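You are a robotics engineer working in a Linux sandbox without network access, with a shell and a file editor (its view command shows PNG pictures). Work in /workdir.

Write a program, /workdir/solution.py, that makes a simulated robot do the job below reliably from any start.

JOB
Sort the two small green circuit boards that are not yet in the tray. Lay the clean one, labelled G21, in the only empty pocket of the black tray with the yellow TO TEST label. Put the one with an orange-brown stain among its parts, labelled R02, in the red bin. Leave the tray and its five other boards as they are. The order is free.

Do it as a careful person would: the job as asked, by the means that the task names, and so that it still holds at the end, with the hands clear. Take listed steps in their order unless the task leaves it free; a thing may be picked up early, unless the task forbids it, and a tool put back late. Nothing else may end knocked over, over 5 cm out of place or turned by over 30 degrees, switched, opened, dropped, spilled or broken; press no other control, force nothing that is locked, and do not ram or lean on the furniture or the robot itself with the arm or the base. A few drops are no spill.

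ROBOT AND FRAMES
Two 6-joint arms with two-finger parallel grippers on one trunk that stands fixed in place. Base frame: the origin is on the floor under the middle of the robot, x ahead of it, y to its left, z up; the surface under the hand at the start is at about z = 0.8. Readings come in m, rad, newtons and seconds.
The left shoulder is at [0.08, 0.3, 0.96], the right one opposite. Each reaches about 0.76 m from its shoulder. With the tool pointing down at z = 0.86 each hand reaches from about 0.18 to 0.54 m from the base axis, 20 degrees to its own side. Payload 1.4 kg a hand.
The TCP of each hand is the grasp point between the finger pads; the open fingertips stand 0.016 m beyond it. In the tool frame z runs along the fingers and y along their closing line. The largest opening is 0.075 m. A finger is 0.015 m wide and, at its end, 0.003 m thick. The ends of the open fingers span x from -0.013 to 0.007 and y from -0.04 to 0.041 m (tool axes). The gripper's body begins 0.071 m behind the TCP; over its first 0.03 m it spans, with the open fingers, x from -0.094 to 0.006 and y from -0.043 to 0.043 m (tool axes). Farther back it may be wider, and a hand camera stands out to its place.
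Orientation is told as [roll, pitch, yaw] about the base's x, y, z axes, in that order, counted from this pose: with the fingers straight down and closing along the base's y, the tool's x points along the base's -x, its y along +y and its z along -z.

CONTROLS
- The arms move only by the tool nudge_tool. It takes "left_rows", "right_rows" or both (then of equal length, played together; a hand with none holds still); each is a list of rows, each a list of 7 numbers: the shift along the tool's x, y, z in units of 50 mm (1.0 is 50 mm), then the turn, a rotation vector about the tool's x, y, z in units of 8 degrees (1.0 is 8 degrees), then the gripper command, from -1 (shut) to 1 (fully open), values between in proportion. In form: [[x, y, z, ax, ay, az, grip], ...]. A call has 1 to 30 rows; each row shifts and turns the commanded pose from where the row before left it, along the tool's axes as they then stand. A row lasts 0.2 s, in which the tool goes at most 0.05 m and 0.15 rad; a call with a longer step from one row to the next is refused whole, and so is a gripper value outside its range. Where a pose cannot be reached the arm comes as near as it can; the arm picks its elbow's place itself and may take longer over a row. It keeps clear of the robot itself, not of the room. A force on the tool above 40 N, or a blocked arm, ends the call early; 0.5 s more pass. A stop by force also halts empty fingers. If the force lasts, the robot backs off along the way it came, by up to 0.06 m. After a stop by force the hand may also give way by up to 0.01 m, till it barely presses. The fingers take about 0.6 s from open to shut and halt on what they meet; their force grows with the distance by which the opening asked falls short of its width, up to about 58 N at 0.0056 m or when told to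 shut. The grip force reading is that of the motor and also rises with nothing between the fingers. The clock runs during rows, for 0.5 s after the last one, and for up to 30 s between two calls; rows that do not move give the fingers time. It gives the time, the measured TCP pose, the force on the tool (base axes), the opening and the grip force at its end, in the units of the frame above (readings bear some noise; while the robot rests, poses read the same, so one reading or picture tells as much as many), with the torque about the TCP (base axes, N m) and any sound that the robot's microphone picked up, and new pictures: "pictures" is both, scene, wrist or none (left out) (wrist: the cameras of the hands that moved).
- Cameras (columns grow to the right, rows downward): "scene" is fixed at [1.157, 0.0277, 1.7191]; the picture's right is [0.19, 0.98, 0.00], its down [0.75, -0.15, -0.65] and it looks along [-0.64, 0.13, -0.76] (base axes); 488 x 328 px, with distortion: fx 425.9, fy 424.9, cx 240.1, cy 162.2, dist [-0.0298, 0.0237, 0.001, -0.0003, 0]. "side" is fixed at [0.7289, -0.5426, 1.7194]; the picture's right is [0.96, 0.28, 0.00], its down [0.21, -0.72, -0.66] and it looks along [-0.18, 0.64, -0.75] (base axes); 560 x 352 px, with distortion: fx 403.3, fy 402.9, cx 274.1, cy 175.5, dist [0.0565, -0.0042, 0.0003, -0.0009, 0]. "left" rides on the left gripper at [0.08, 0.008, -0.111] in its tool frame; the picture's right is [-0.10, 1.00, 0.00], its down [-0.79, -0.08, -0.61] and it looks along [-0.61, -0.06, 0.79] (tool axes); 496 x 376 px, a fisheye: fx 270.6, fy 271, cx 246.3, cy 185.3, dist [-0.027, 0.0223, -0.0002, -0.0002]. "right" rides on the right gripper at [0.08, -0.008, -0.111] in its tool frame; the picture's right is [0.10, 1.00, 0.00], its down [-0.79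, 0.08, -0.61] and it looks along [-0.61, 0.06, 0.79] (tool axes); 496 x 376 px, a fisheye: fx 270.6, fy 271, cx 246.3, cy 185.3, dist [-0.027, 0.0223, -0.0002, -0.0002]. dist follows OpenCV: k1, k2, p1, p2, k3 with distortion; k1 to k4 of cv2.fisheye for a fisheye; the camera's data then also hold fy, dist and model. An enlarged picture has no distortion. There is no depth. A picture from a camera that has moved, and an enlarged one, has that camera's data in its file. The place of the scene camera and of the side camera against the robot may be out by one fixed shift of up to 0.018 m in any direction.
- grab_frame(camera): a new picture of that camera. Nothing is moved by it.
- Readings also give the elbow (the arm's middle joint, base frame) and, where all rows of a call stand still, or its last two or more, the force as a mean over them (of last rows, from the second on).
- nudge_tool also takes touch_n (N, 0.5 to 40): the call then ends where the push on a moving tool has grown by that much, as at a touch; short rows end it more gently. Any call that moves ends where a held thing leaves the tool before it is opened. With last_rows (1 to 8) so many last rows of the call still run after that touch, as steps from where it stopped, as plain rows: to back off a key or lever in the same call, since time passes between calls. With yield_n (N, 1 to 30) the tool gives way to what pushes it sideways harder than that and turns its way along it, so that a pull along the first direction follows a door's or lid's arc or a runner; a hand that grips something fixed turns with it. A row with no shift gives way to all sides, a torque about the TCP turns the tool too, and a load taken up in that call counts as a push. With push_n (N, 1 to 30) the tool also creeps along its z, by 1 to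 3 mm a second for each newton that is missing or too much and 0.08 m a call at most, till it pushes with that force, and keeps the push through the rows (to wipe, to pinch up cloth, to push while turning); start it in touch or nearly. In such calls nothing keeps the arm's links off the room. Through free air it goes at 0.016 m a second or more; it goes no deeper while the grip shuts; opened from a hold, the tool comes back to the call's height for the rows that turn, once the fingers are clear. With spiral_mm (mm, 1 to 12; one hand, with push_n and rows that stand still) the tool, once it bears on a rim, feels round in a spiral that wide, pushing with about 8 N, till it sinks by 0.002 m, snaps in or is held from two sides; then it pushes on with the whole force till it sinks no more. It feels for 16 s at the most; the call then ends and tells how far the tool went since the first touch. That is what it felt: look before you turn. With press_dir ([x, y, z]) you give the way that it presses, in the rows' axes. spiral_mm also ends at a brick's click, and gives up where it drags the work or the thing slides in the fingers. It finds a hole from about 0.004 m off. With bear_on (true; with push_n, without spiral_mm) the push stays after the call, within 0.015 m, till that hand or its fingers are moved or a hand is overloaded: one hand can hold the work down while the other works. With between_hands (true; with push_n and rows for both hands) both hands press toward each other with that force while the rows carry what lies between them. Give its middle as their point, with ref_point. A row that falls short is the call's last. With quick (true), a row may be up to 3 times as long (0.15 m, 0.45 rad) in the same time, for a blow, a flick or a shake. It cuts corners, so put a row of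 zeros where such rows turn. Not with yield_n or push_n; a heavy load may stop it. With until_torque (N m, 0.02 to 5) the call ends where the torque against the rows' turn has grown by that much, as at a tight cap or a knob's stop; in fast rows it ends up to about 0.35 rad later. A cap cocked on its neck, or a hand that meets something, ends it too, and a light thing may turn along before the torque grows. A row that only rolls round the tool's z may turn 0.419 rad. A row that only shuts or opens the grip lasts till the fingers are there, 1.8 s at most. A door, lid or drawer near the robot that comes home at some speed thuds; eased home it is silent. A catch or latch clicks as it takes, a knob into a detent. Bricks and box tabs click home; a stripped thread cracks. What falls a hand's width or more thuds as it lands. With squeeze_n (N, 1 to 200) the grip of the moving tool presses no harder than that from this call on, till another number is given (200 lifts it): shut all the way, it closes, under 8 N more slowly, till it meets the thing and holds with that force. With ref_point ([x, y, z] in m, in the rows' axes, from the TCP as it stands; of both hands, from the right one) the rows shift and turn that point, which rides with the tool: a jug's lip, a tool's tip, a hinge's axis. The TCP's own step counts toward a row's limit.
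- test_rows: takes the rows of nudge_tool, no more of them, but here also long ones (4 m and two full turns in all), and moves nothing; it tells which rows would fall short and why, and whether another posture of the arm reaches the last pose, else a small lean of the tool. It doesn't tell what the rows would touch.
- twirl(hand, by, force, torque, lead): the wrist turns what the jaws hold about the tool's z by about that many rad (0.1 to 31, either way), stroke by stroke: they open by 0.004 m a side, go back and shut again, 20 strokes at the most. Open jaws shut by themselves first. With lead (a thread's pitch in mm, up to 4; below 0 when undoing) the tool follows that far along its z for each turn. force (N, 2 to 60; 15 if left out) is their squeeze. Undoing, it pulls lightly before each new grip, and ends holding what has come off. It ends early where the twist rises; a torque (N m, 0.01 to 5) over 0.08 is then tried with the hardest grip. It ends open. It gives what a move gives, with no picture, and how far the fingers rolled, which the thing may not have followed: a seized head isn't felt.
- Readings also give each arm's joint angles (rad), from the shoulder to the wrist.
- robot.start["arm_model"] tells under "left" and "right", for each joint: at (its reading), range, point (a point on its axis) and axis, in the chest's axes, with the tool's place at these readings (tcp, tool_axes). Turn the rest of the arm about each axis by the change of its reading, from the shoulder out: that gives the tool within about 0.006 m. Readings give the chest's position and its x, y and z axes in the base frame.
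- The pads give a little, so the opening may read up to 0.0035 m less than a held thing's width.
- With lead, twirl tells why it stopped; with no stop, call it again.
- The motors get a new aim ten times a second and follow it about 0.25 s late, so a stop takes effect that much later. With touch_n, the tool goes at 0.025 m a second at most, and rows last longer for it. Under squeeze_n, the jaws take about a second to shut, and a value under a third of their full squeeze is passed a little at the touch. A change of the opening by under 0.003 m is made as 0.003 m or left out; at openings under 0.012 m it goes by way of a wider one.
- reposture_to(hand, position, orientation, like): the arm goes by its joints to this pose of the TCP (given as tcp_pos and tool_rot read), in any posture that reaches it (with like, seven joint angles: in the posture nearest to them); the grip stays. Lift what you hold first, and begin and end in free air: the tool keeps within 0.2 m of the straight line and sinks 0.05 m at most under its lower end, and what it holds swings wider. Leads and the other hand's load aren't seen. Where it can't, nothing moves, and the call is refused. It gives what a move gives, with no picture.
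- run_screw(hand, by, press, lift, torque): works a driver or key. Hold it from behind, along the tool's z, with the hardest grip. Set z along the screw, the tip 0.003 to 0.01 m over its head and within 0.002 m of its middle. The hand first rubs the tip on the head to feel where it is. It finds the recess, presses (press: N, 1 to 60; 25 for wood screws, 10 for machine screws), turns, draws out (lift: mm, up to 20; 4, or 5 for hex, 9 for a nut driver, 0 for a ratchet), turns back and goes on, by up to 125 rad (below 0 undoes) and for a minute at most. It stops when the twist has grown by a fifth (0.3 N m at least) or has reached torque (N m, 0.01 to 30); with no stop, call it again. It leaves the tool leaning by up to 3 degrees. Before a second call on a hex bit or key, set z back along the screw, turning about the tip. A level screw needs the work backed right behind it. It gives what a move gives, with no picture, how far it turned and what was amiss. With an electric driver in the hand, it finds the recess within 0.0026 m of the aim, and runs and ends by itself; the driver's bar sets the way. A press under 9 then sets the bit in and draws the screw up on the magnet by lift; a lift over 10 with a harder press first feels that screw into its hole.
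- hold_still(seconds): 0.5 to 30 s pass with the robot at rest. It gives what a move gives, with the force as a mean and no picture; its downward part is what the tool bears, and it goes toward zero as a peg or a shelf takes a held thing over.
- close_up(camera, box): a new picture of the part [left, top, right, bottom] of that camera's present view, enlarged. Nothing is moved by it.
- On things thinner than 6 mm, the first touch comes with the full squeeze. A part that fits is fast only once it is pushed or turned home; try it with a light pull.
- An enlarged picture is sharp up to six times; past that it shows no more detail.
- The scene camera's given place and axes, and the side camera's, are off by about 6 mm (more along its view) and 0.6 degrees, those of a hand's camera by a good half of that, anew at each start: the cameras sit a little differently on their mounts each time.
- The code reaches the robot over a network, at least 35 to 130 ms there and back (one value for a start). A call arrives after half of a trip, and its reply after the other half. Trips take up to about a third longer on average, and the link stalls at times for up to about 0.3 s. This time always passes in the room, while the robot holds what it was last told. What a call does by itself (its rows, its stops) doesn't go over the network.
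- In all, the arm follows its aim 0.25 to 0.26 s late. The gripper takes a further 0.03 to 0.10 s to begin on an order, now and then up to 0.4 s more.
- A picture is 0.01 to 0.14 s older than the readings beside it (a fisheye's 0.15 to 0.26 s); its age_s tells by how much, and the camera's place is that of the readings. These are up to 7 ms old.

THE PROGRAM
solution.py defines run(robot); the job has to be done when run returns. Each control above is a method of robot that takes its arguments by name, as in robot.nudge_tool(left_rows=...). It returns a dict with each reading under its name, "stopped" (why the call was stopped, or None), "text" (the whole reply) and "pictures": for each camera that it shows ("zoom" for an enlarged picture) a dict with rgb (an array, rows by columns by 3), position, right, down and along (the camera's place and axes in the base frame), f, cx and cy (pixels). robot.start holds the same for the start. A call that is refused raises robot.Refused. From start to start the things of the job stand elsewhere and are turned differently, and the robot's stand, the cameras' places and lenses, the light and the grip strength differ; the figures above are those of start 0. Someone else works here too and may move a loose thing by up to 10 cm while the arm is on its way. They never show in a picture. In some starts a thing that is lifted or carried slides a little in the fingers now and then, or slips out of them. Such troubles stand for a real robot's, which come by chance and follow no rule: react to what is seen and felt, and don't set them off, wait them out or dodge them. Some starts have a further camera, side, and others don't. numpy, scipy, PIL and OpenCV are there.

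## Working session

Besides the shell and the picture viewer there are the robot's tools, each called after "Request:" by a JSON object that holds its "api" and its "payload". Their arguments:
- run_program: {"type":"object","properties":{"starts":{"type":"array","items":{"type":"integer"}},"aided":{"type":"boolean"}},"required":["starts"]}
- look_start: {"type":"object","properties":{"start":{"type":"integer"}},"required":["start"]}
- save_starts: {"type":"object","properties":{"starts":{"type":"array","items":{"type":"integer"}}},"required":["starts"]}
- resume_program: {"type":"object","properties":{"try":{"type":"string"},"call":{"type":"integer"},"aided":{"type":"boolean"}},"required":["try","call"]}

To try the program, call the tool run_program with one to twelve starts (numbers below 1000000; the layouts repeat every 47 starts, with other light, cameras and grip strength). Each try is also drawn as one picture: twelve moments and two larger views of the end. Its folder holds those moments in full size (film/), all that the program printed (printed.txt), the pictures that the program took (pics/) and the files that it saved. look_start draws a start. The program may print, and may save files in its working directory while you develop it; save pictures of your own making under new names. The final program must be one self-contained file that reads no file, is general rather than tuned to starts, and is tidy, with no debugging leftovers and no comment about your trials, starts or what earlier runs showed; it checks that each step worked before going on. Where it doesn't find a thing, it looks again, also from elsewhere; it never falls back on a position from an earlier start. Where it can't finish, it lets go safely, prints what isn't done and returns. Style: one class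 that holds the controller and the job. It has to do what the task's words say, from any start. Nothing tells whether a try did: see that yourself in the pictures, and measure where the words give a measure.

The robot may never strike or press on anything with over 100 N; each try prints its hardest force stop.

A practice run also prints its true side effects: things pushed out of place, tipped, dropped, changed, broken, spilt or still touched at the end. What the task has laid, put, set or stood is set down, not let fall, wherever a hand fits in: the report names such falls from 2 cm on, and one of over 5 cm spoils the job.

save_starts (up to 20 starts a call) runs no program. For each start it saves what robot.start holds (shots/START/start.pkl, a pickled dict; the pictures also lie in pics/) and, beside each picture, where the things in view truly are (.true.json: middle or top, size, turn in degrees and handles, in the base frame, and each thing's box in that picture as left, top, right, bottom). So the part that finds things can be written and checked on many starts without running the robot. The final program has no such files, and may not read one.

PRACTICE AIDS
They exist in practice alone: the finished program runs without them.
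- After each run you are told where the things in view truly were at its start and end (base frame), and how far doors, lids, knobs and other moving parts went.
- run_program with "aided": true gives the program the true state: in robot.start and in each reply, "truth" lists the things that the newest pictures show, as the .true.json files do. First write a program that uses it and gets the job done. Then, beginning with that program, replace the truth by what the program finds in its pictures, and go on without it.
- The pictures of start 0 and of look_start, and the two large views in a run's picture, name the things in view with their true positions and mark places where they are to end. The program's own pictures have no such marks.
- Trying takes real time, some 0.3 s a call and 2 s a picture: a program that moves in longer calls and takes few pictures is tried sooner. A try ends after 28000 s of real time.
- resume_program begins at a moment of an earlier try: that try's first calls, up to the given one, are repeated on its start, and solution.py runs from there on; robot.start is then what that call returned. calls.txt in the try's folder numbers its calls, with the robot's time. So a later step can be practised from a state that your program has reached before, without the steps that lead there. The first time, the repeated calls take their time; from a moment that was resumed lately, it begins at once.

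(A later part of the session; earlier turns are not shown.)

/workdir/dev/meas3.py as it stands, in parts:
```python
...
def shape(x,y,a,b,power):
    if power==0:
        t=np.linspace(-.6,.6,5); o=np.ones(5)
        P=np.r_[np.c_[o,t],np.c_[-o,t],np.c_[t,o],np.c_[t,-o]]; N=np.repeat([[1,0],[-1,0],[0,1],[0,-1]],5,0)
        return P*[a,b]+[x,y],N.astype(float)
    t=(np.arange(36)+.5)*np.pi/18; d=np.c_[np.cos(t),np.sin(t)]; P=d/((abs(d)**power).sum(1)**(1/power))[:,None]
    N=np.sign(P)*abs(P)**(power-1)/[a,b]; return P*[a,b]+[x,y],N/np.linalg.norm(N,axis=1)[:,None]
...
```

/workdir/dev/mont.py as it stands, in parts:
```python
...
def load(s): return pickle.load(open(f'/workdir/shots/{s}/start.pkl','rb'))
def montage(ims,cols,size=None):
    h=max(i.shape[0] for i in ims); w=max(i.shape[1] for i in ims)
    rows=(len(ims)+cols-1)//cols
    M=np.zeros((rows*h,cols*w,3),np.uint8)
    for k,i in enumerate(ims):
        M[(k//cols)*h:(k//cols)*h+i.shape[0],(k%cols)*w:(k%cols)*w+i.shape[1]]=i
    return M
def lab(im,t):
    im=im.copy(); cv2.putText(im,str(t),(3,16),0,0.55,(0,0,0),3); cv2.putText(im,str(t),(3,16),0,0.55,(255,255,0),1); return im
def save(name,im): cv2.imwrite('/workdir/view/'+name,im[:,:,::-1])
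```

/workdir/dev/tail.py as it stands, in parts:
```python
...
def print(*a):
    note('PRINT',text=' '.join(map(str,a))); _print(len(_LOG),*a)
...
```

```bash
cd /workdir; grep -v ' find ' runs/008_start3/notes.txt | cut -c1-220 | sed -n 150,330p | grep -v -e ' bin best' -e afar -e anchor -e 'posture' -e fingers -e 'close stain'
```

```text
198 travel hand=left way=0 swing=[0 0] room=0.0345 cost=1.93
200 cells rest={0:[0.34 -0.299 0.326] 2:[-1.02 -0.443 -0.454] 5:[0.635 0.796 0.0649]}
200 insert offset=(-2.6 -5.8 60.7|-3.4 3.2 0.7) astray=6.13 low=57.6 high=64.8 true=[-2. -7. 61.] y180.0 t4
202 settle n=2 err=(0.2 0.5 0.4|-0.1 0.1 0.1) lead=(-0.1 -0.5 -3.7|-0.5 0.2 -0.1)
203 cells rest={0:[0.0161 -0.175 -0.0738] 2:[-0.043 0.205 0.129]}
203 insert offset=(4.0 3.2 26.2|0.0 0.4 0.7) astray=4.49 low=26 high=26.4 true=[ 2.  2. 25.] y179.0 t2
207 settle n=3 err=(-1.3 -0.3 -0.6|-0.1 0.4 0.1) lead=(-6.1 -2.3 -8.8|-0.7 1.7 -0.0)
208 cells rest={0:[-1.8 -1.11 -1.1] 2:[-0.997 -3.11 2.43] 5:[2.54 4.59 -2.4]}
208 insert offset=(-1.6 -5.9 17.1|-0.1 2.3 -1.6) astray=6.74 low=16 high=18.4 true=[-3.  0. 10.] y178.0 t5
210 settle n=2 err=(-1.4 -3.8 -4.6|-0.7 0.3 0.2) lead=(-8.6 -10.2 -17.9|-1.8 3.0 0.9)
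211 cells rest={0:[-3.68 -1.4 -2.33] 2:[-0.299 -4.49 4.37] 5:[3.63 6.38 -3.24]}
211 insert offset=(0.1 -8.0 21.7|-2.9 3.6 -0.9) astray=8.48 low=18.8 high=25.6 true=[-3. -0.  9.] y180.0 t7
212 settle n=1 err=(-0.8 -7.6 -9.5|-2.2 0.5 0.4) lead=(-9.5 -17.9 -27.4|-3.9 3.6 1.3)
213 PRINT text=Trouble: the tray is not where it was.
213 travel hand=left way=0 swing=[0 0] room=0.0252 cost=1.93
214 travel hand=right way=0 swing=[0.5 0.05] room=-0.0407 cost=8.27
216 load off=(-3.3 -0.9 -1.7|-1.6 10.5 -3.3) gap=24
219 settle n=2 err=(-0.9 -0.2 0.1|-0.1 0.0 -0.1) lead=(-1.4 -1.9 -3.3|-0.0 0.6 -0.2)
223 travel hand=right way=0 swing=[0 0] room=0.0479 cost=1.34
229 travel hand=right way=1 swing=[0 0] room=0.035 cost=1.87
234 located board=<0.3726 -0.0131 0.7981 y-179.8 t0.0> error=(2.6 -1.1 -9.9|-0.0 0.0 1.2) bin=(0.9 -2.7 -63.0|0.0 0.0 0.0)
234 plan costs=[1] hand=right grip=speaker+0 lean 0 n=432
235 travel hand=right way=0 swing=[0 0] room=0.0481 cost=1.22
237 pick error=(5.1 5.7 41.7|2.5 -4.0 -0.3) height=42.2 true=[370. -12. 808.] y179.0 t0
240 settle n=3 err=(0.1 -0.3 0.1|0.1 0.0 -0.2) lead=(-1.9 -1.6 -2.5|-0.1 0.5 -0.2)
241 pick error=(-2.3 0.3 10.2|-0.4 -0.2 0.5) height=10 true=[370. -12. 808.] y179.0 t0
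243 pick error=(-1.6 1.0 0.9|-0.1 -0.3 0.5) height=0.867 true=[370. -12. 808.] y179.0 t0
244 closed gap=24 force=20.1
246 load off=(-1.9 -0.5 -1.1|0.1 -0.3 -0.8) gap=24
246 travel hand=right way=0 swing=[0.1 0.1] room=0.0273 cost=0.657
248 travel hand=right way=0 swing=[0 0] room=0.0331 cost=1.22
254 travel hand=right way=1 swing=[0 0] room=0.0349 cost=1.72
259 located board=<0.3863 -0.0245 0.7979 y176.4 t0.0> error=(4.3 -0.5 -10.1|-0.0 0.0 1.4) bin=(3.5 -2.3 -63.0|0.0 0.0 0.1)
259 plan costs=[1.23] hand=right grip=speaker+0 lean 5 n=504
260 travel hand=right way=1 swing=[0 0] room=0.0367 cost=1.04
262 pick error=(8.2 5.6 48.7|2.5 -4.2 -0.6) height=49.3 true=[382. -24. 808.] y175.0 t0
267 settle n=4 err=(0.9 -0.1 1.6|0.1 -0.2 0.2) lead=(-0.8 0.7 1.4|0.2 0.0 0.1)
268 pick error=(-3.0 -1.5 8.4|-0.5 0.3 -0.1) height=8.11 true=[382. -24. 808.] y175.0 t0
270 pick error=(-3.7 -1.8 1.5|-0.1 -0.1 -0.1) height=1.25 true=[382. -24. 808.] y175.0 t0
272 pick error=(-3.5 -1.8 1.4|-0.1 -0.1 -0.1) height=1.11 true=[382. -24. 808.] y175.0 t0
274 pick error=(-3.6 -1.8 1.4|-0.1 -0.2 -0.1) height=1.09 true=[382. -24. 808.] y175.0 t0
275 closed gap=24 force=20.3
277 load off=(-2.6 -0.4 -1.4|0.2 -0.2 0.2) gap=24
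277 travel hand=right way=0 swing=[0.17 0.05] room=0.0273 cost=0.707
279 load off=(-2.6 -0.3 -1.3|0.3 -0.2 0.1) gap=24
279 travel hand=left way=1 swing=[0 0] room=0.0345 cost=1.94
281 cells rest={0:[0.998 0.0131 0.633] 2:[-0.948 -0.0781 -0.973] 5:[-0.0819 0.102 0.259]}
281 insert offset=(-4.8 -5.9 59.5|-1.0 2.6 -0.0) astray=5.9 low=58.1 high=61.5 true=[-3. -7. 63.] y-180.0 t5
285 settle n=3 err=(-1.2 0.2 1.2|-0.0 0.1 -0.1) lead=(0.0 -0.9 0.7|-0.2 0.3 0.2)
286 cells rest={0:[0.198 0.0248 -0.0307] 2:[-0.194 -0.0282 0.0449]}
286 insert offset=(1.8 0.5 24.4|-1.5 1.1 0.5) astray=2.17 low=23.1 high=26 true=[ 1. -0. 27.] y-180.0 t2
289 settle n=3 err=(-0.2 -0.2 0.1|-0.1 0.1 0.3) lead=(-1.8 1.2 -3.2|-0.2 0.2 0.1)
290 cells rest={0:[0.0101 -0.111 -0.0811] 2:[-0.0283 0.132 0.134]}
290 insert offset=(0.8 2.4 10.1|0.3 2.0 -0.5) astray=2.62 low=8.89 high=11.3 true=[-1.  1. 13.] y179.0 t2
292 settle n=2 err=(-0.1 0.5 0.2|0.4 -0.0 -0.1) lead=(0.1 3.0 -2.0|0.6 0.3 0.2)
293 PRINT text=Trouble: the tray is not where it was.
293 travel hand=left way=0 swing=[0 0] room=0.0311 cost=1.94
294 travel hand=right way=0 swing=[0.25 0] room=-0.00332 cost=2.65
296 load off=(-2.6 -0.3 -1.3|0.2 -0.3 0.3) gap=24
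299 settle n=2 err=(-0.7 -0.6 -0.0|-0.1 0.1 0.1) lead=(-2.3 0.6 -5.3|-0.6 0.4 0.0)
303 travel hand=right way=0 swing=[0 0] room=0.063 cost=1.71
311 travel hand=right way=0 swing=[0 0] room=0.0345 cost=1.83
315 located board=<0.4590 0.0231 0.7973 y119.8 t0.0> error=(7.0 -2.9 -10.7|-0.0 0.0 0.8) bin=(5.8 -2.7 -63.0|0.0 0.0 -0.4)
315 plan costs=[1.05] hand=right grip=speaker+0 lean 0 n=486
316 travel hand=right way=0 swing=[0 0] room=0.043 cost=0.574
318 pick error=(12.0 1.8 45.6|1.4 -4.0 -0.8) height=46.4 true=[452.  26. 808.] y119.0 t0
323 settle n=4 err=(1.0 -0.2 2.4|0.0 -0.2 -0.2) lead=(-2.2 1.0 -2.3|0.1 0.2 -0.1)
324 pick error=(-2.5 -1.8 8.1|-0.0 0.1 0.4) height=7.84 true=[452.  26. 808.] y119.0 t0
326 pick error=(-0.8 -0.5 2.5|0.4 -0.5 0.3) height=2.45 true=[452.  26. 808.] y119.0 t0
328 pick error=(-1.1 -0.6 0.7|0.3 -0.5 0.3) height=0.597 true=[452.  26. 808.] y119.0 t0
329 closed gap=24 force=18.9
331 load off=(-0.8 -0.4 -1.2|0.3 0.3 -0.3) gap=24
331 travel hand=right way=0 swing=[0.1 0.05] room=0.0273 cost=1.63
333 load off=(-0.8 -0.3 -1.2|0.3 0.2 -0.2) gap=24
333 travel hand=left way=0 swing=[0 0] room=0.0347 cost=1.93
335 cells rest={0:[0.65 0.191 -0.0152] 2:[-0.57 -0.824 0.163] 5:[-0.185 0.753 -0.405]}
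335 insert offset=(-3.4 -10.0 59.2|0.3 1.5 -1.0) astray=10.5 low=58.3 high=60.1 true=[-2. -9. 61.] y180.0 t5
339 settle n=3 err=(-0.2 0.3 1.1|0.1 -0.1 0.1) lead=(-0.5 1.1 -2.8|0.5 0.5 0.0)
340 cells rest={0:[0.324 0.0153 0.114] 2:[-0.381 -0.413 -0.119] 5:[-0.00666 0.47 -0.131]}
340 insert offset=(0.3 4.2 39.6|-1.1 3.1 0.2) astray=4.33 low=37.9 high=41.9 true=[ 1.  3. 45.] y-179.0 t4
342 settle n=2 err=(-0.2 -0.6 -0.1|-0.4 -0.0 0.1) lead=(1.3 1.7 -2.1|-0.3 0.1 0.2)
343 cells rest={0:[-0.385 -0.00431 -0.0722] 2:[0.172 -0.123 0.0592] 5:[0.241 0.098 0.172]}
343 insert offset=(2.4 0.6 24.6|-1.4 1.5 0.3) astray=2.7 low=23.4 high=26.4 true=[ 1. -1. 29.] y-180.0 t0
347 settle n=3 err=(-0.5 0.0 0.5|0.2 0.0 -0.1) lead=(-2.3 0.7 -0.8|-0.0 0.3 0.3)
348 PRINT text=Trouble: the tray is not where it was.
348 travel hand=left way=0 swing=[0 0] room=0.0383 cost=1.93
349 travel hand=right way=0 swing=[0.35 0.05] room=0.000975 cost=1.29
351 load off=(-0.8 -0.3 -1.3|0.3 0.3 -0.2) gap=24
354 settle n=2 err=(1.1 0.4 1.7|0.0 -0.3 0.1) lead=(-1.5 1.1 -2.9|-0.2 0.2 0.3)
358 travel hand=right way=0 swing=[0 0] room=0.0465 cost=1.34
364 travel hand=right way=1 swing=[0 0] room=0.0347 cost=1.87
369 located board=<0.3768 -0.0156 0.7963 y-179.7 t0.0> error=(5.8 -3.6 -11.7|-0.0 0.0 1.3) bin=(5.7 -4.7 -63.0|0.0 0.0 -0.7)
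369 plan costs=[1] hand=right grip=speaker+0 lean 0 n=504
370 travel hand=right way=0 swing=[0 0] room=0.0454 cost=1.24
372 pick error=(9.3 2.9 41.5|2.7 -4.2 -0.9) height=42.1 true=[371. -12. 808.] y179.0 t0
377 settle n=4 err=(0.0 -0.2 1.1|0.2 -0.2 0.2) lead=(0.7 0.5 4.4|0.5 -0.7 0.0)
378 pick error=(-1.9 -0.6 9.1|-0.2 0.1 -0.0) height=8.96 true=[371. -12. 808.] y179.0 t0
380 pick error=(-0.6 0.5 3.5|0.3 -0.5 -0.0) height=3.5 true=[371. -12. 808.] y179.0 t0
382 pick error=(-0.1 0.9 1.1|0.4 -0.8 -0.1) height=1.08 true=[371. -12. 808.] y179.0 t0
384 pick error=(0.6 1.4 0.5|0.6 -0.9 -0.1) height=0.595 true=[371. -12. 808.] y179.0 t0
385 closed gap=23.8 force=20.5
387 load off=(0.9 -0.4 -0.9|0.2 -0.8 0.3) gap=23.8
387 travel hand=right way=0 swing=[0.1 0.1] room=0.0273 cost=0.65
389 load off=(0.9 -0.3 -0.9|0.3 -0.9 0.3) gap=23.8
389 travel hand=left way=0 swing=[0 0] room=0.0348 cost=1.94
391 cells rest={0:[0.1 0.236 -0.33] 2:[-0.126 -0.846 0.656] 5:[-0.0478 0.696 -0.62]}
391 insert offset=(-3.2 -9.0 56.7|-1.7 1.5 -0.4) astray=9.25 low=55.2 high=58.7 true=[-2. -8. 59.] y180.0 t5
395 settle n=3 err=(0.6 0.6 0.7|0.2 -0.2 0.1) lead=(1.5 -0.7 -0.2|-0.1 -0.2 0.3)
396 cells rest={0:[0.246 -0.00738 0.43] 2:[-0.296 0.0201 -0.707] 5:[0.0563 -0.0194 0.37]}
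396 insert offset=(1.5 4.3 40.7|0.4 3.3 -0.0) astray=4.34 low=38.8 high=42.5 true=[ 1.  2. 46.] y-180.0 t3
399 settle n=3 err=(-0.7 0.1 -0.3|0.0 0.2 0.2) lead=(-0.8 2.0 -2.8|0.2 0.5 0.1)
400 cells rest={0:[-0.262 -0.0185 -0.289] 2:[-0.254 -0.831 0.572] 5:[0.472 0.9 -0.446]}
400 insert offset=(0.0 -0.9 26.4|0.8 -0.5 -0.0) astray=0.931 low=25.7 high=27.1 true=[ 0. -1. 30.] y-180.0 t1
402 settle n=2 err=(0.7 -0.2 0.1|-0.1 -0.2 0.0) lead=(-1.6 0.0 -4.2|-0.2 0.5 0.1)
403 cells rest={2:[-0.00599 -0.36 0.165] 5:[-0.0487 0.423 -0.345]}
403 insert offset=(2.1 -0.9 8.8|-0.3 -0.3 -0.1) astray=2.18 low=8.41 high=9.1 true=[ 2. -1. 15.] y-180.0 t0
406 settle n=3 err=(-0.3 0.0 0.7|-0.1 0.0 -0.4) lead=(0.8 -0.3 0.3|-0.2 -0.2 0.0)
407 cells rest={2:[-0.395 -0.214 -0.209] 5:[0.455 0.155 0.491]}
407 insert offset=(1.8 1.1 12.6|-1.9 1.6 1.2) astray=2.7 low=11 high=14.8 true=[ 0. -0. 16.] y-179.0 t0
410 settle n=3 err=(-0.2 -0.6 -0.4|0.2 -0.1 -0.0) lead=(-1.4 0.1 -3.4|-0.3 0.7 -0.1)
411 PRINT text=Trouble: the tray is not where it was.
411 travel hand=left way=0 swing=[0 0] room=0.0385 cost=1.94
412 travel hand=right way=0 swing=[0.25 0] room=-0.00344 cost=2.56
414 load off=(0.9 -0.3 -0.8|0.2 -0.6 0.3) gap=23.8
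417 settle n=2 err=(0.3 -1.1 0.8|-0.2 -0.1 0.0) lead=(-3.3 -0.9 -6.7|-0.5 0.7 0.4)
421 travel hand=right way=0 swing=[0 0] room=0.0612 cost=1.79
423 PRINT text=Not done: The clean board is not in its pocket.
```

```bash
cd /workdir; cat dev/mont.py; ls runs/008_start3 | head; sed -n 1,60p runs/008_start3/calls.txt; python - <<'E'
import pickle
L=pickle.load(open('/workdir/runs/008_start3/log.pkl','rb'))
for i in (39,41,128,157,247):
    n,k,o=L[i]
    print(i,n,len(k.get('left_rows',k.get('right_rows',[]))))
    print(o['text'])
E
```

```text
import pickle,sys,cv2,numpy as np
def load(s): return pickle.load(open(f'/workdir/shots/{s}/start.pkl','rb'))
def montage(ims,cols,size=None):
    h=max(i.shape[0] for i in ims); w=max(i.shape[1] for i in ims)
    rows=(len(ims)+cols-1)//cols
    M=np.zeros((rows*h,cols*w,3),np.uint8)
    for k,i in enumerate(ims):
        M[(k//cols)*h:(k//cols)*h+i.shape[0],(k%cols)*w:(k%cols)*w+i.shape[1]]=i
    return M
def lab(im,t):
    im=im.copy(); cv2.putText(im,str(t),(3,16),0,0.55,(0,0,0),3); cv2.putText(im,str(t),(3,16),0,0.55,(255,255,0),1); return im
def save(name,im): cv2.imwrite('/workdir/view/'+name,im[:,:,::-1])
calls.txt
film
film.png
log.pkl
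notes.txt
pics
printed.txt
solution.py
1 1.4 s nudge_tool
2 2.9 s nudge_tool
3 5.8 s nudge_tool
4 8.6 s nudge_tool
5 8.8 s grab_frame
6 8.9 s grab_frame
7 14.9 s nudge_tool
8 15.0 s grab_frame
9 15.4 s close_up
10 15.6 s close_up
11 15.8 s close_up
12 16.0 s close_up
13 16.2 s close_up
14 19.6 s nudge_tool
15 19.7 s grab_frame
16 19.9 s grab_frame
17 21.6 s close_up
18 22.2 s close_up
19 26.1 s nudge_tool
20 26.2 s grab_frame
21 26.5 s close_up
22 26.7 s close_up
23 26.8 s close_up
24 28.0 s nudge_tool
25 31.7 s nudge_tool
26 31.8 s close_up
27 32.9 s nudge_tool
28 33.8 s nudge_tool
29 34.6 s nudge_tool
30 34.8 s close_up
31 35.6 s nudge_tool
32 35.8 s close_up
33 36.7 s nudge_tool
34 37.0 s close_up
35 37.9 s nudge_tool
36 38.0 s close_up
37 40.7 s nudge_tool
38 41.8 s nudge_tool
39 41.9 s close_up
40 50.9 s nudge_tool
41 51.9 s nudge_tool
42 55.8 s nudge_tool
43 57.1 s nudge_tool
44 57.2 s close_up
45 57.4 s grab_frame
46 57.5 s grab_frame
47 59.0 s close_up
48 59.7 s close_up
49 66.4 s nudge_tool
50 66.5 s grab_frame
51 66.8 s close_up
52 66.9 s close_up
53 67.1 s close_up
54 70.0 s nudge_tool
55 73.7 s nudge_tool
56 73.8 s close_up
57 74.9 s nudge_tool
58 75.0 s close_up
59 75.9 s nudge_tool
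60 76.0 s close_up
39 close_up 0
1.54 times; it has an f, cx and cy of its own
41 nudge_tool 2
clock: 51.9
left_tcp_pos: [0.4878, 0.2192, 0.9825]
left_tool_rot: [-0.138, -0.496, 0.412]
left_contact_force: [-1.4, 0.7, -0.5]
left_mean force: [-0.08, 0.25, 0.09]
left_moment: [0.0, -0.03, 0.0]
left_finger_gap: 0.0355
left_grasp_force: 0.0
left_joint angles: [0.195, 0.319, 0.0, 1.48, 0.852, 1.728, 0.532]
left_elbow: [0.1609, 0.2798, 1.2109]
right_tcp_pos: [0.2511, -0.469, 1.0189]
right_tool_rot: [0.004, -0.195, -0.701]
right_contact_force: [0.9, -0.5, -1.2]
right_mean force: [0.33, 0.01, 0.1]
right_moment: [0.02, 0.05, 0.0]
right_finger_gap: 0.075
right_grasp_force: 0.1
right_joint angles: [-0.726, -0.066, 0.0, 1.719, 1.293, 1.562, -0.023]
right_elbow: [0.062, -0.3021, 1.2229]
left joints allow a turn about the tool's z of: [2.618, -1.571]
chest position: [0.0002, -0.0002, 0.96]
chest axes: [[1.0, 0.0, 0.0], [0.0, 1.0, 0.0], [0.0, 0.0, 1.0]]
128 nudge_tool 2
clock: 161.4
left_tcp_pos: [0.2521, 0.4691, 1.0172]
left_tool_rot: [-0.007, -0.196, 0.707]
left_contact_force: [-0.3, -0.8, 0.4]
left_mean force: [0.16, -0.03, 0.08]
left_moment: [-0.02, -0.01, 0.0]
left_finger_gap: 0.0745
left_grasp_force: 0.0
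left_joint angles: [-0.726, -0.065, 0.0, 1.724, 1.286, 1.559, -0.019]
left_elbow: [0.062, 0.3019, 1.2231]
right_tcp_pos: [0.4286, -0.0534, 0.9062]
right_tool_rot: [0.028, 0.014, -0.777]
right_contact_force: [0.5, 0.4, -0.4]
right_mean force: [-0.2, -0.02, -0.11]
right_moment: [0.0, -0.02, 0.07]
right_finger_gap: 0.0127
right_grasp_force: 0.1
right_joint angles: [0.487, 0.735, 0.0, 1.117, 1.269, 1.548, 1.264]
right_elbow: [0.2339, -0.2079, 1.1558]
right joints allow a turn about the tool's z of: [0.698, -3.491]
chest position: [0.0002, -0.0002, 0.96]
chest axes: [[1.0, 0.0, 0.0], [0.0, 1.0, 0.0], [0.0, 0.0, 1.0]]
157 nudge_tool 2
clock: 198.0
left_tcp_pos: [0.2521, 0.4691, 1.0172]
left_tool_rot: [-0.007, -0.196, 0.707]
left_contact_force: [0.5, -0.2, 0.3]
left_mean force: [-0.11, 0.18, 0.14]
left_moment: [0.0, 0.01, -0.03]
left_finger_gap: 0.0745
left_grasp_force: 0.2
left_joint angles: [-0.726, -0.065, 0.0, 1.724, 1.288, 1.559, -0.019]
left_elbow: [0.062, 0.3019, 1.2231]
right_tcp_pos: [0.4364, -0.0449, 0.9076]
right_tool_rot: [0.03, -0.141, -0.852]
right_contact_force: [-1.1, 0.5, 0.1]
right_mean force: [-0.09, -0.03, 0.02]
right_moment: [0.03, 0.03, 0.0]
right_finger_gap: 0.012
right_grasp_force: 0.0
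right_joint angles: [0.55, 0.733, 0.0, 1.094, 1.26, 1.705, 1.396]
right_elbow: [0.228, -0.1972, 1.1562]
right joints allow a turn about the tool's z of: [0.524, -3.491]
chest position: [0.0002, -0.0002, 0.96]
chest axes: [[1.0, 0.0, 0.0], [0.0, 1.0, 0.0], [0.0, 0.0, 1.0]]
247 nudge_tool 2
clock: 311.4
left_tcp_pos: [0.2549, 0.4679, 1.0164]
left_tool_rot: [-0.016, -0.197, 0.711]
left_contact_force: [-0.5, -0.7, -0.7]
left_mean force: [0.1, -0.3, -0.02]
left_moment: [0.0, -0.03, 0.03]
left_finger_gap: 0.0745
left_grasp_force: 0.1
left_joint angles: [-0.721, -0.061, 0.0, 1.724, 1.281, 1.553, -0.01]
left_elbow: [0.063, 0.3021, 1.2229]
right_tcp_pos: [0.3939, -0.0948, 0.9105]
right_tool_rot: [0.021, -0.023, 0.014]
right_contact_force: [0.6, -0.1, 0.7]
right_mean force: [-0.07, 0.19, -0.17]
right_moment: [0.02, 0.0, -0.01]
right_finger_gap: 0.012
right_grasp_force: 0.1
right_joint angles: [0.496, 0.613, 0.0, 1.293, 1.206, 1.564, 0.482]
right_elbow: [0.2109, -0.2177, 1.1762]
right joints allow a turn about the tool's z of: [1.571, -2.618]
chest position: [0.0002, -0.0002, 0.96]
chest axes: [[1.0, 0.0, 0.0], [0.0, 1.0, 0.0], [0.0, 0.0, 1.0]]
```

```bash
cd /workdir; python - <<'E'
import pickle
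L=pickle.load(open('/workdir/runs/008_start3/log.pkl','rb'))
for i in (38,40,64,127,156,196,246,277):
    n,k,o=L[i]
    print('=====',i,n,len(k.get('left_rows',k.get('right_rows',[]))), o['stopped'])
    print('\n'.join(l for l in o['text'].split('\n') if not any(w in l for w in ('chest','elbow','joint angles','moment','allow'))))
    print([ (t['name'],t['centre'],t.get('yaw'),t.get('tilt')) for t in o.get('truth',[]) if t['name']=='circuit board' and t['centre'][1]>-0.15])
E
```

```text
===== 38 nudge_tool 2 None
clock: 41.8
left_tcp_pos: [0.3285, 0.2544, 0.8399]
left_tool_rot: [-0.021, 0.039, -0.023]
left_contact_force: [0.6, 0.8, -4.5]
left_finger_gap: 0.0553
left_grasp_force: 19.9
right_tcp_pos: [0.251, -0.4693, 1.019]
right_tool_rot: [0.004, -0.195, -0.703]
right_contact_force: [2.2, -0.1, 1.6]
right_finger_gap: 0.075
right_grasp_force: 0.0
[('circuit board', [0.3, -0.015, 0.808], -109.0, 0), ('circuit board', [0.332, 0.255, 0.829], -92.0, 1)]
===== 40 nudge_tool 16 stopped in row 11 (left hand): the held thing left the tool; the commanded pose is now the measured one
clock: 50.9
left_tcp_pos: [0.4877, 0.2187, 0.9825]
left_tool_rot: [-0.138, -0.496, 0.41]
left_contact_force: [-1.6, 0.9, -2.2]
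left_finger_gap: 0.0235
left_grasp_force: 0.1
right_tcp_pos: [0.2511, -0.469, 1.0189]
right_tool_rot: [0.004, -0.195, -0.703]
right_contact_force: [0.9, 0.6, -0.3]
right_finger_gap: 0.075
right_grasp_force: 0.1
heard: thud
stopped in row 11 (left hand): the held thing left the tool; the commanded pose is now the measured one
[('circuit board', [0.3, -0.015, 0.808], -109.0, 0), ('circuit board', [0.482, 0.249, 0.805], -53.0, 0)]
===== 64 nudge_tool 15 None
clock: 83.1
left_tcp_pos: [0.2522, 0.4704, 1.0182]
left_tool_rot: [0.005, -0.201, 0.702]
left_contact_force: [1.4, 1.3, 0.5]
left_finger_gap: 0.0745
left_grasp_force: 0.0
right_tcp_pos: [0.3872, -0.2205, 0.9063]
right_tool_rot: [-0.005, -0.01, 0.036]
right_contact_force: [1.2, 0.5, 1.5]
right_finger_gap: 0.024
right_grasp_force: 19.4
[('circuit board', [0.482, 0.249, 0.805], -53.0, 0)]
===== 127 nudge_tool 13 stopped in row 5 (right hand): the held thing left the tool; the commanded pose is now the measured one
clock: 160.2
left_tcp_pos: [0.2521, 0.4691, 1.0172]
left_tool_rot: [-0.007, -0.196, 0.707]
left_contact_force: [-0.1, -0.2, 0.3]
left_finger_gap: 0.0745
left_grasp_force: 0.1
right_tcp_pos: [0.4286, -0.0534, 0.9061]
right_tool_rot: [0.028, 0.014, -0.777]
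right_contact_force: [1.1, 0.6, -0.2]
right_finger_gap: 0.0008
right_grasp_force: 0.1
stopped in row 5 (right hand): the held thing left the tool; the commanded pose is now the measured one
[('circuit board', [0.453, 0.01, 0.808], 121.0, 0), ('circuit board', [0.482, 0.249, 0.805], -53.0, 0)]
===== 156 nudge_tool 13 stopped in row 4 (right hand): the held thing left the tool; the commanded pose is now the measured one
clock: 196.7
left_tcp_pos: [0.2521, 0.4691, 1.0172]
left_tool_rot: [-0.007, -0.196, 0.707]
left_contact_force: [0.2, 0.2, 1.3]
left_finger_gap: 0.0745
left_grasp_force: 0.1
right_tcp_pos: [0.4365, -0.0451, 0.9075]
right_tool_rot: [0.03, -0.143, -0.852]
right_contact_force: [-0.5, -0.3, 0.3]
right_finger_gap: 0.0
right_grasp_force: 40.5
stopped in row 4 (right hand): the held thing left the tool; the commanded pose is now the measured one
[('circuit board', [0.463, 0.003, 0.808], 113.0, 0), ('circuit board', [0.482, 0.249, 0.805], -53.0, 0)]
===== 196 nudge_tool 14 None
clock: 241.2
left_tcp_pos: [0.2521, 0.4691, 1.0173]
left_tool_rot: [-0.007, -0.196, 0.707]
left_contact_force: [0.2, 0.7, -0.4]
left_finger_gap: 0.0745
left_grasp_force: 0.1
right_tcp_pos: [0.3874, -0.2216, 0.9077]
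right_tool_rot: [-0.002, -0.173, 0.058]
right_contact_force: [2.1, 0.3, 2.0]
right_finger_gap: 0.024
right_grasp_force: 19.4
[('circuit board', [0.482, 0.249, 0.805], -53.0, 0)]
===== 246 nudge_tool 11 stopped in row 5 (right hand): the held thing left the tool; the commanded pose is now the measured one
clock: 310.1
left_tcp_pos: [0.2549, 0.4678, 1.0164]
left_tool_rot: [-0.016, -0.197, 0.711]
left_contact_force: [0.1, 0.2, -0.2]
left_finger_gap: 0.0745
left_grasp_force: 0.1
right_tcp_pos: [0.3939, -0.0948, 0.9104]
right_tool_rot: [0.021, -0.023, 0.014]
right_contact_force: [-0.8, -0.1, 0.5]
right_finger_gap: 0.0
right_grasp_force: 35.0
stopped in row 5 (right hand): the held thing left the tool; the commanded pose is now the measured one
[('circuit board', [0.382, -0.024, 0.808], 175.0, 0), ('circuit board', [0.482, 0.249, 0.805], -53.0, 0)]
===== 277 nudge_tool 11 None
clock: 347.7
left_tcp_pos: [0.2548, 0.4679, 1.0164]
left_tool_rot: [-0.016, -0.199, 0.711]
left_contact_force: [0.1, 0.2, 0.1]
left_finger_gap: 0.0745
left_grasp_force: 0.0
right_tcp_pos: [0.3866, -0.2226, 0.9102]
right_tool_rot: [-0.002, -0.105, 0.016]
right_contact_force: [1.0, 0.7, 2.2]
right_finger_gap: 0.024
right_grasp_force: 19.2
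[('circuit board', [0.482, 0.249, 0.805], -53.0, 0)]
```

```bash
cd /workdir/dev; python - <<'E'
import pickle
from mont import *
L=pickle.load(open('/workdir/runs/008_start3/log.pkl','rb'))
ims=[]
for i in (67,75,80,84,89,207,210,212,289,292,347,410):
    n,k,o=L[i]
    im=o['pictures']['zoom']['rgb']
    ims.append(lab(cv2.resize(im,(440,int(440*im.shape[0]/im.shape[1]))),f'{i} {k["box"]}'))
    print(i,im.shape)
save('obs.png',montage(ims,4))
E
```

```text
67 (496, 496, 3)
75 (496, 496, 3)
80 (496, 496, 3)
84 (496, 496, 3)
89 (496, 496, 3)
207 (496, 496, 3)
210 (496, 496, 3)
212 (496, 496, 3)
289 (496, 496, 3)
292 (496, 496, 3)
347 (496, 496, 3)
410 (496, 496, 3)
```

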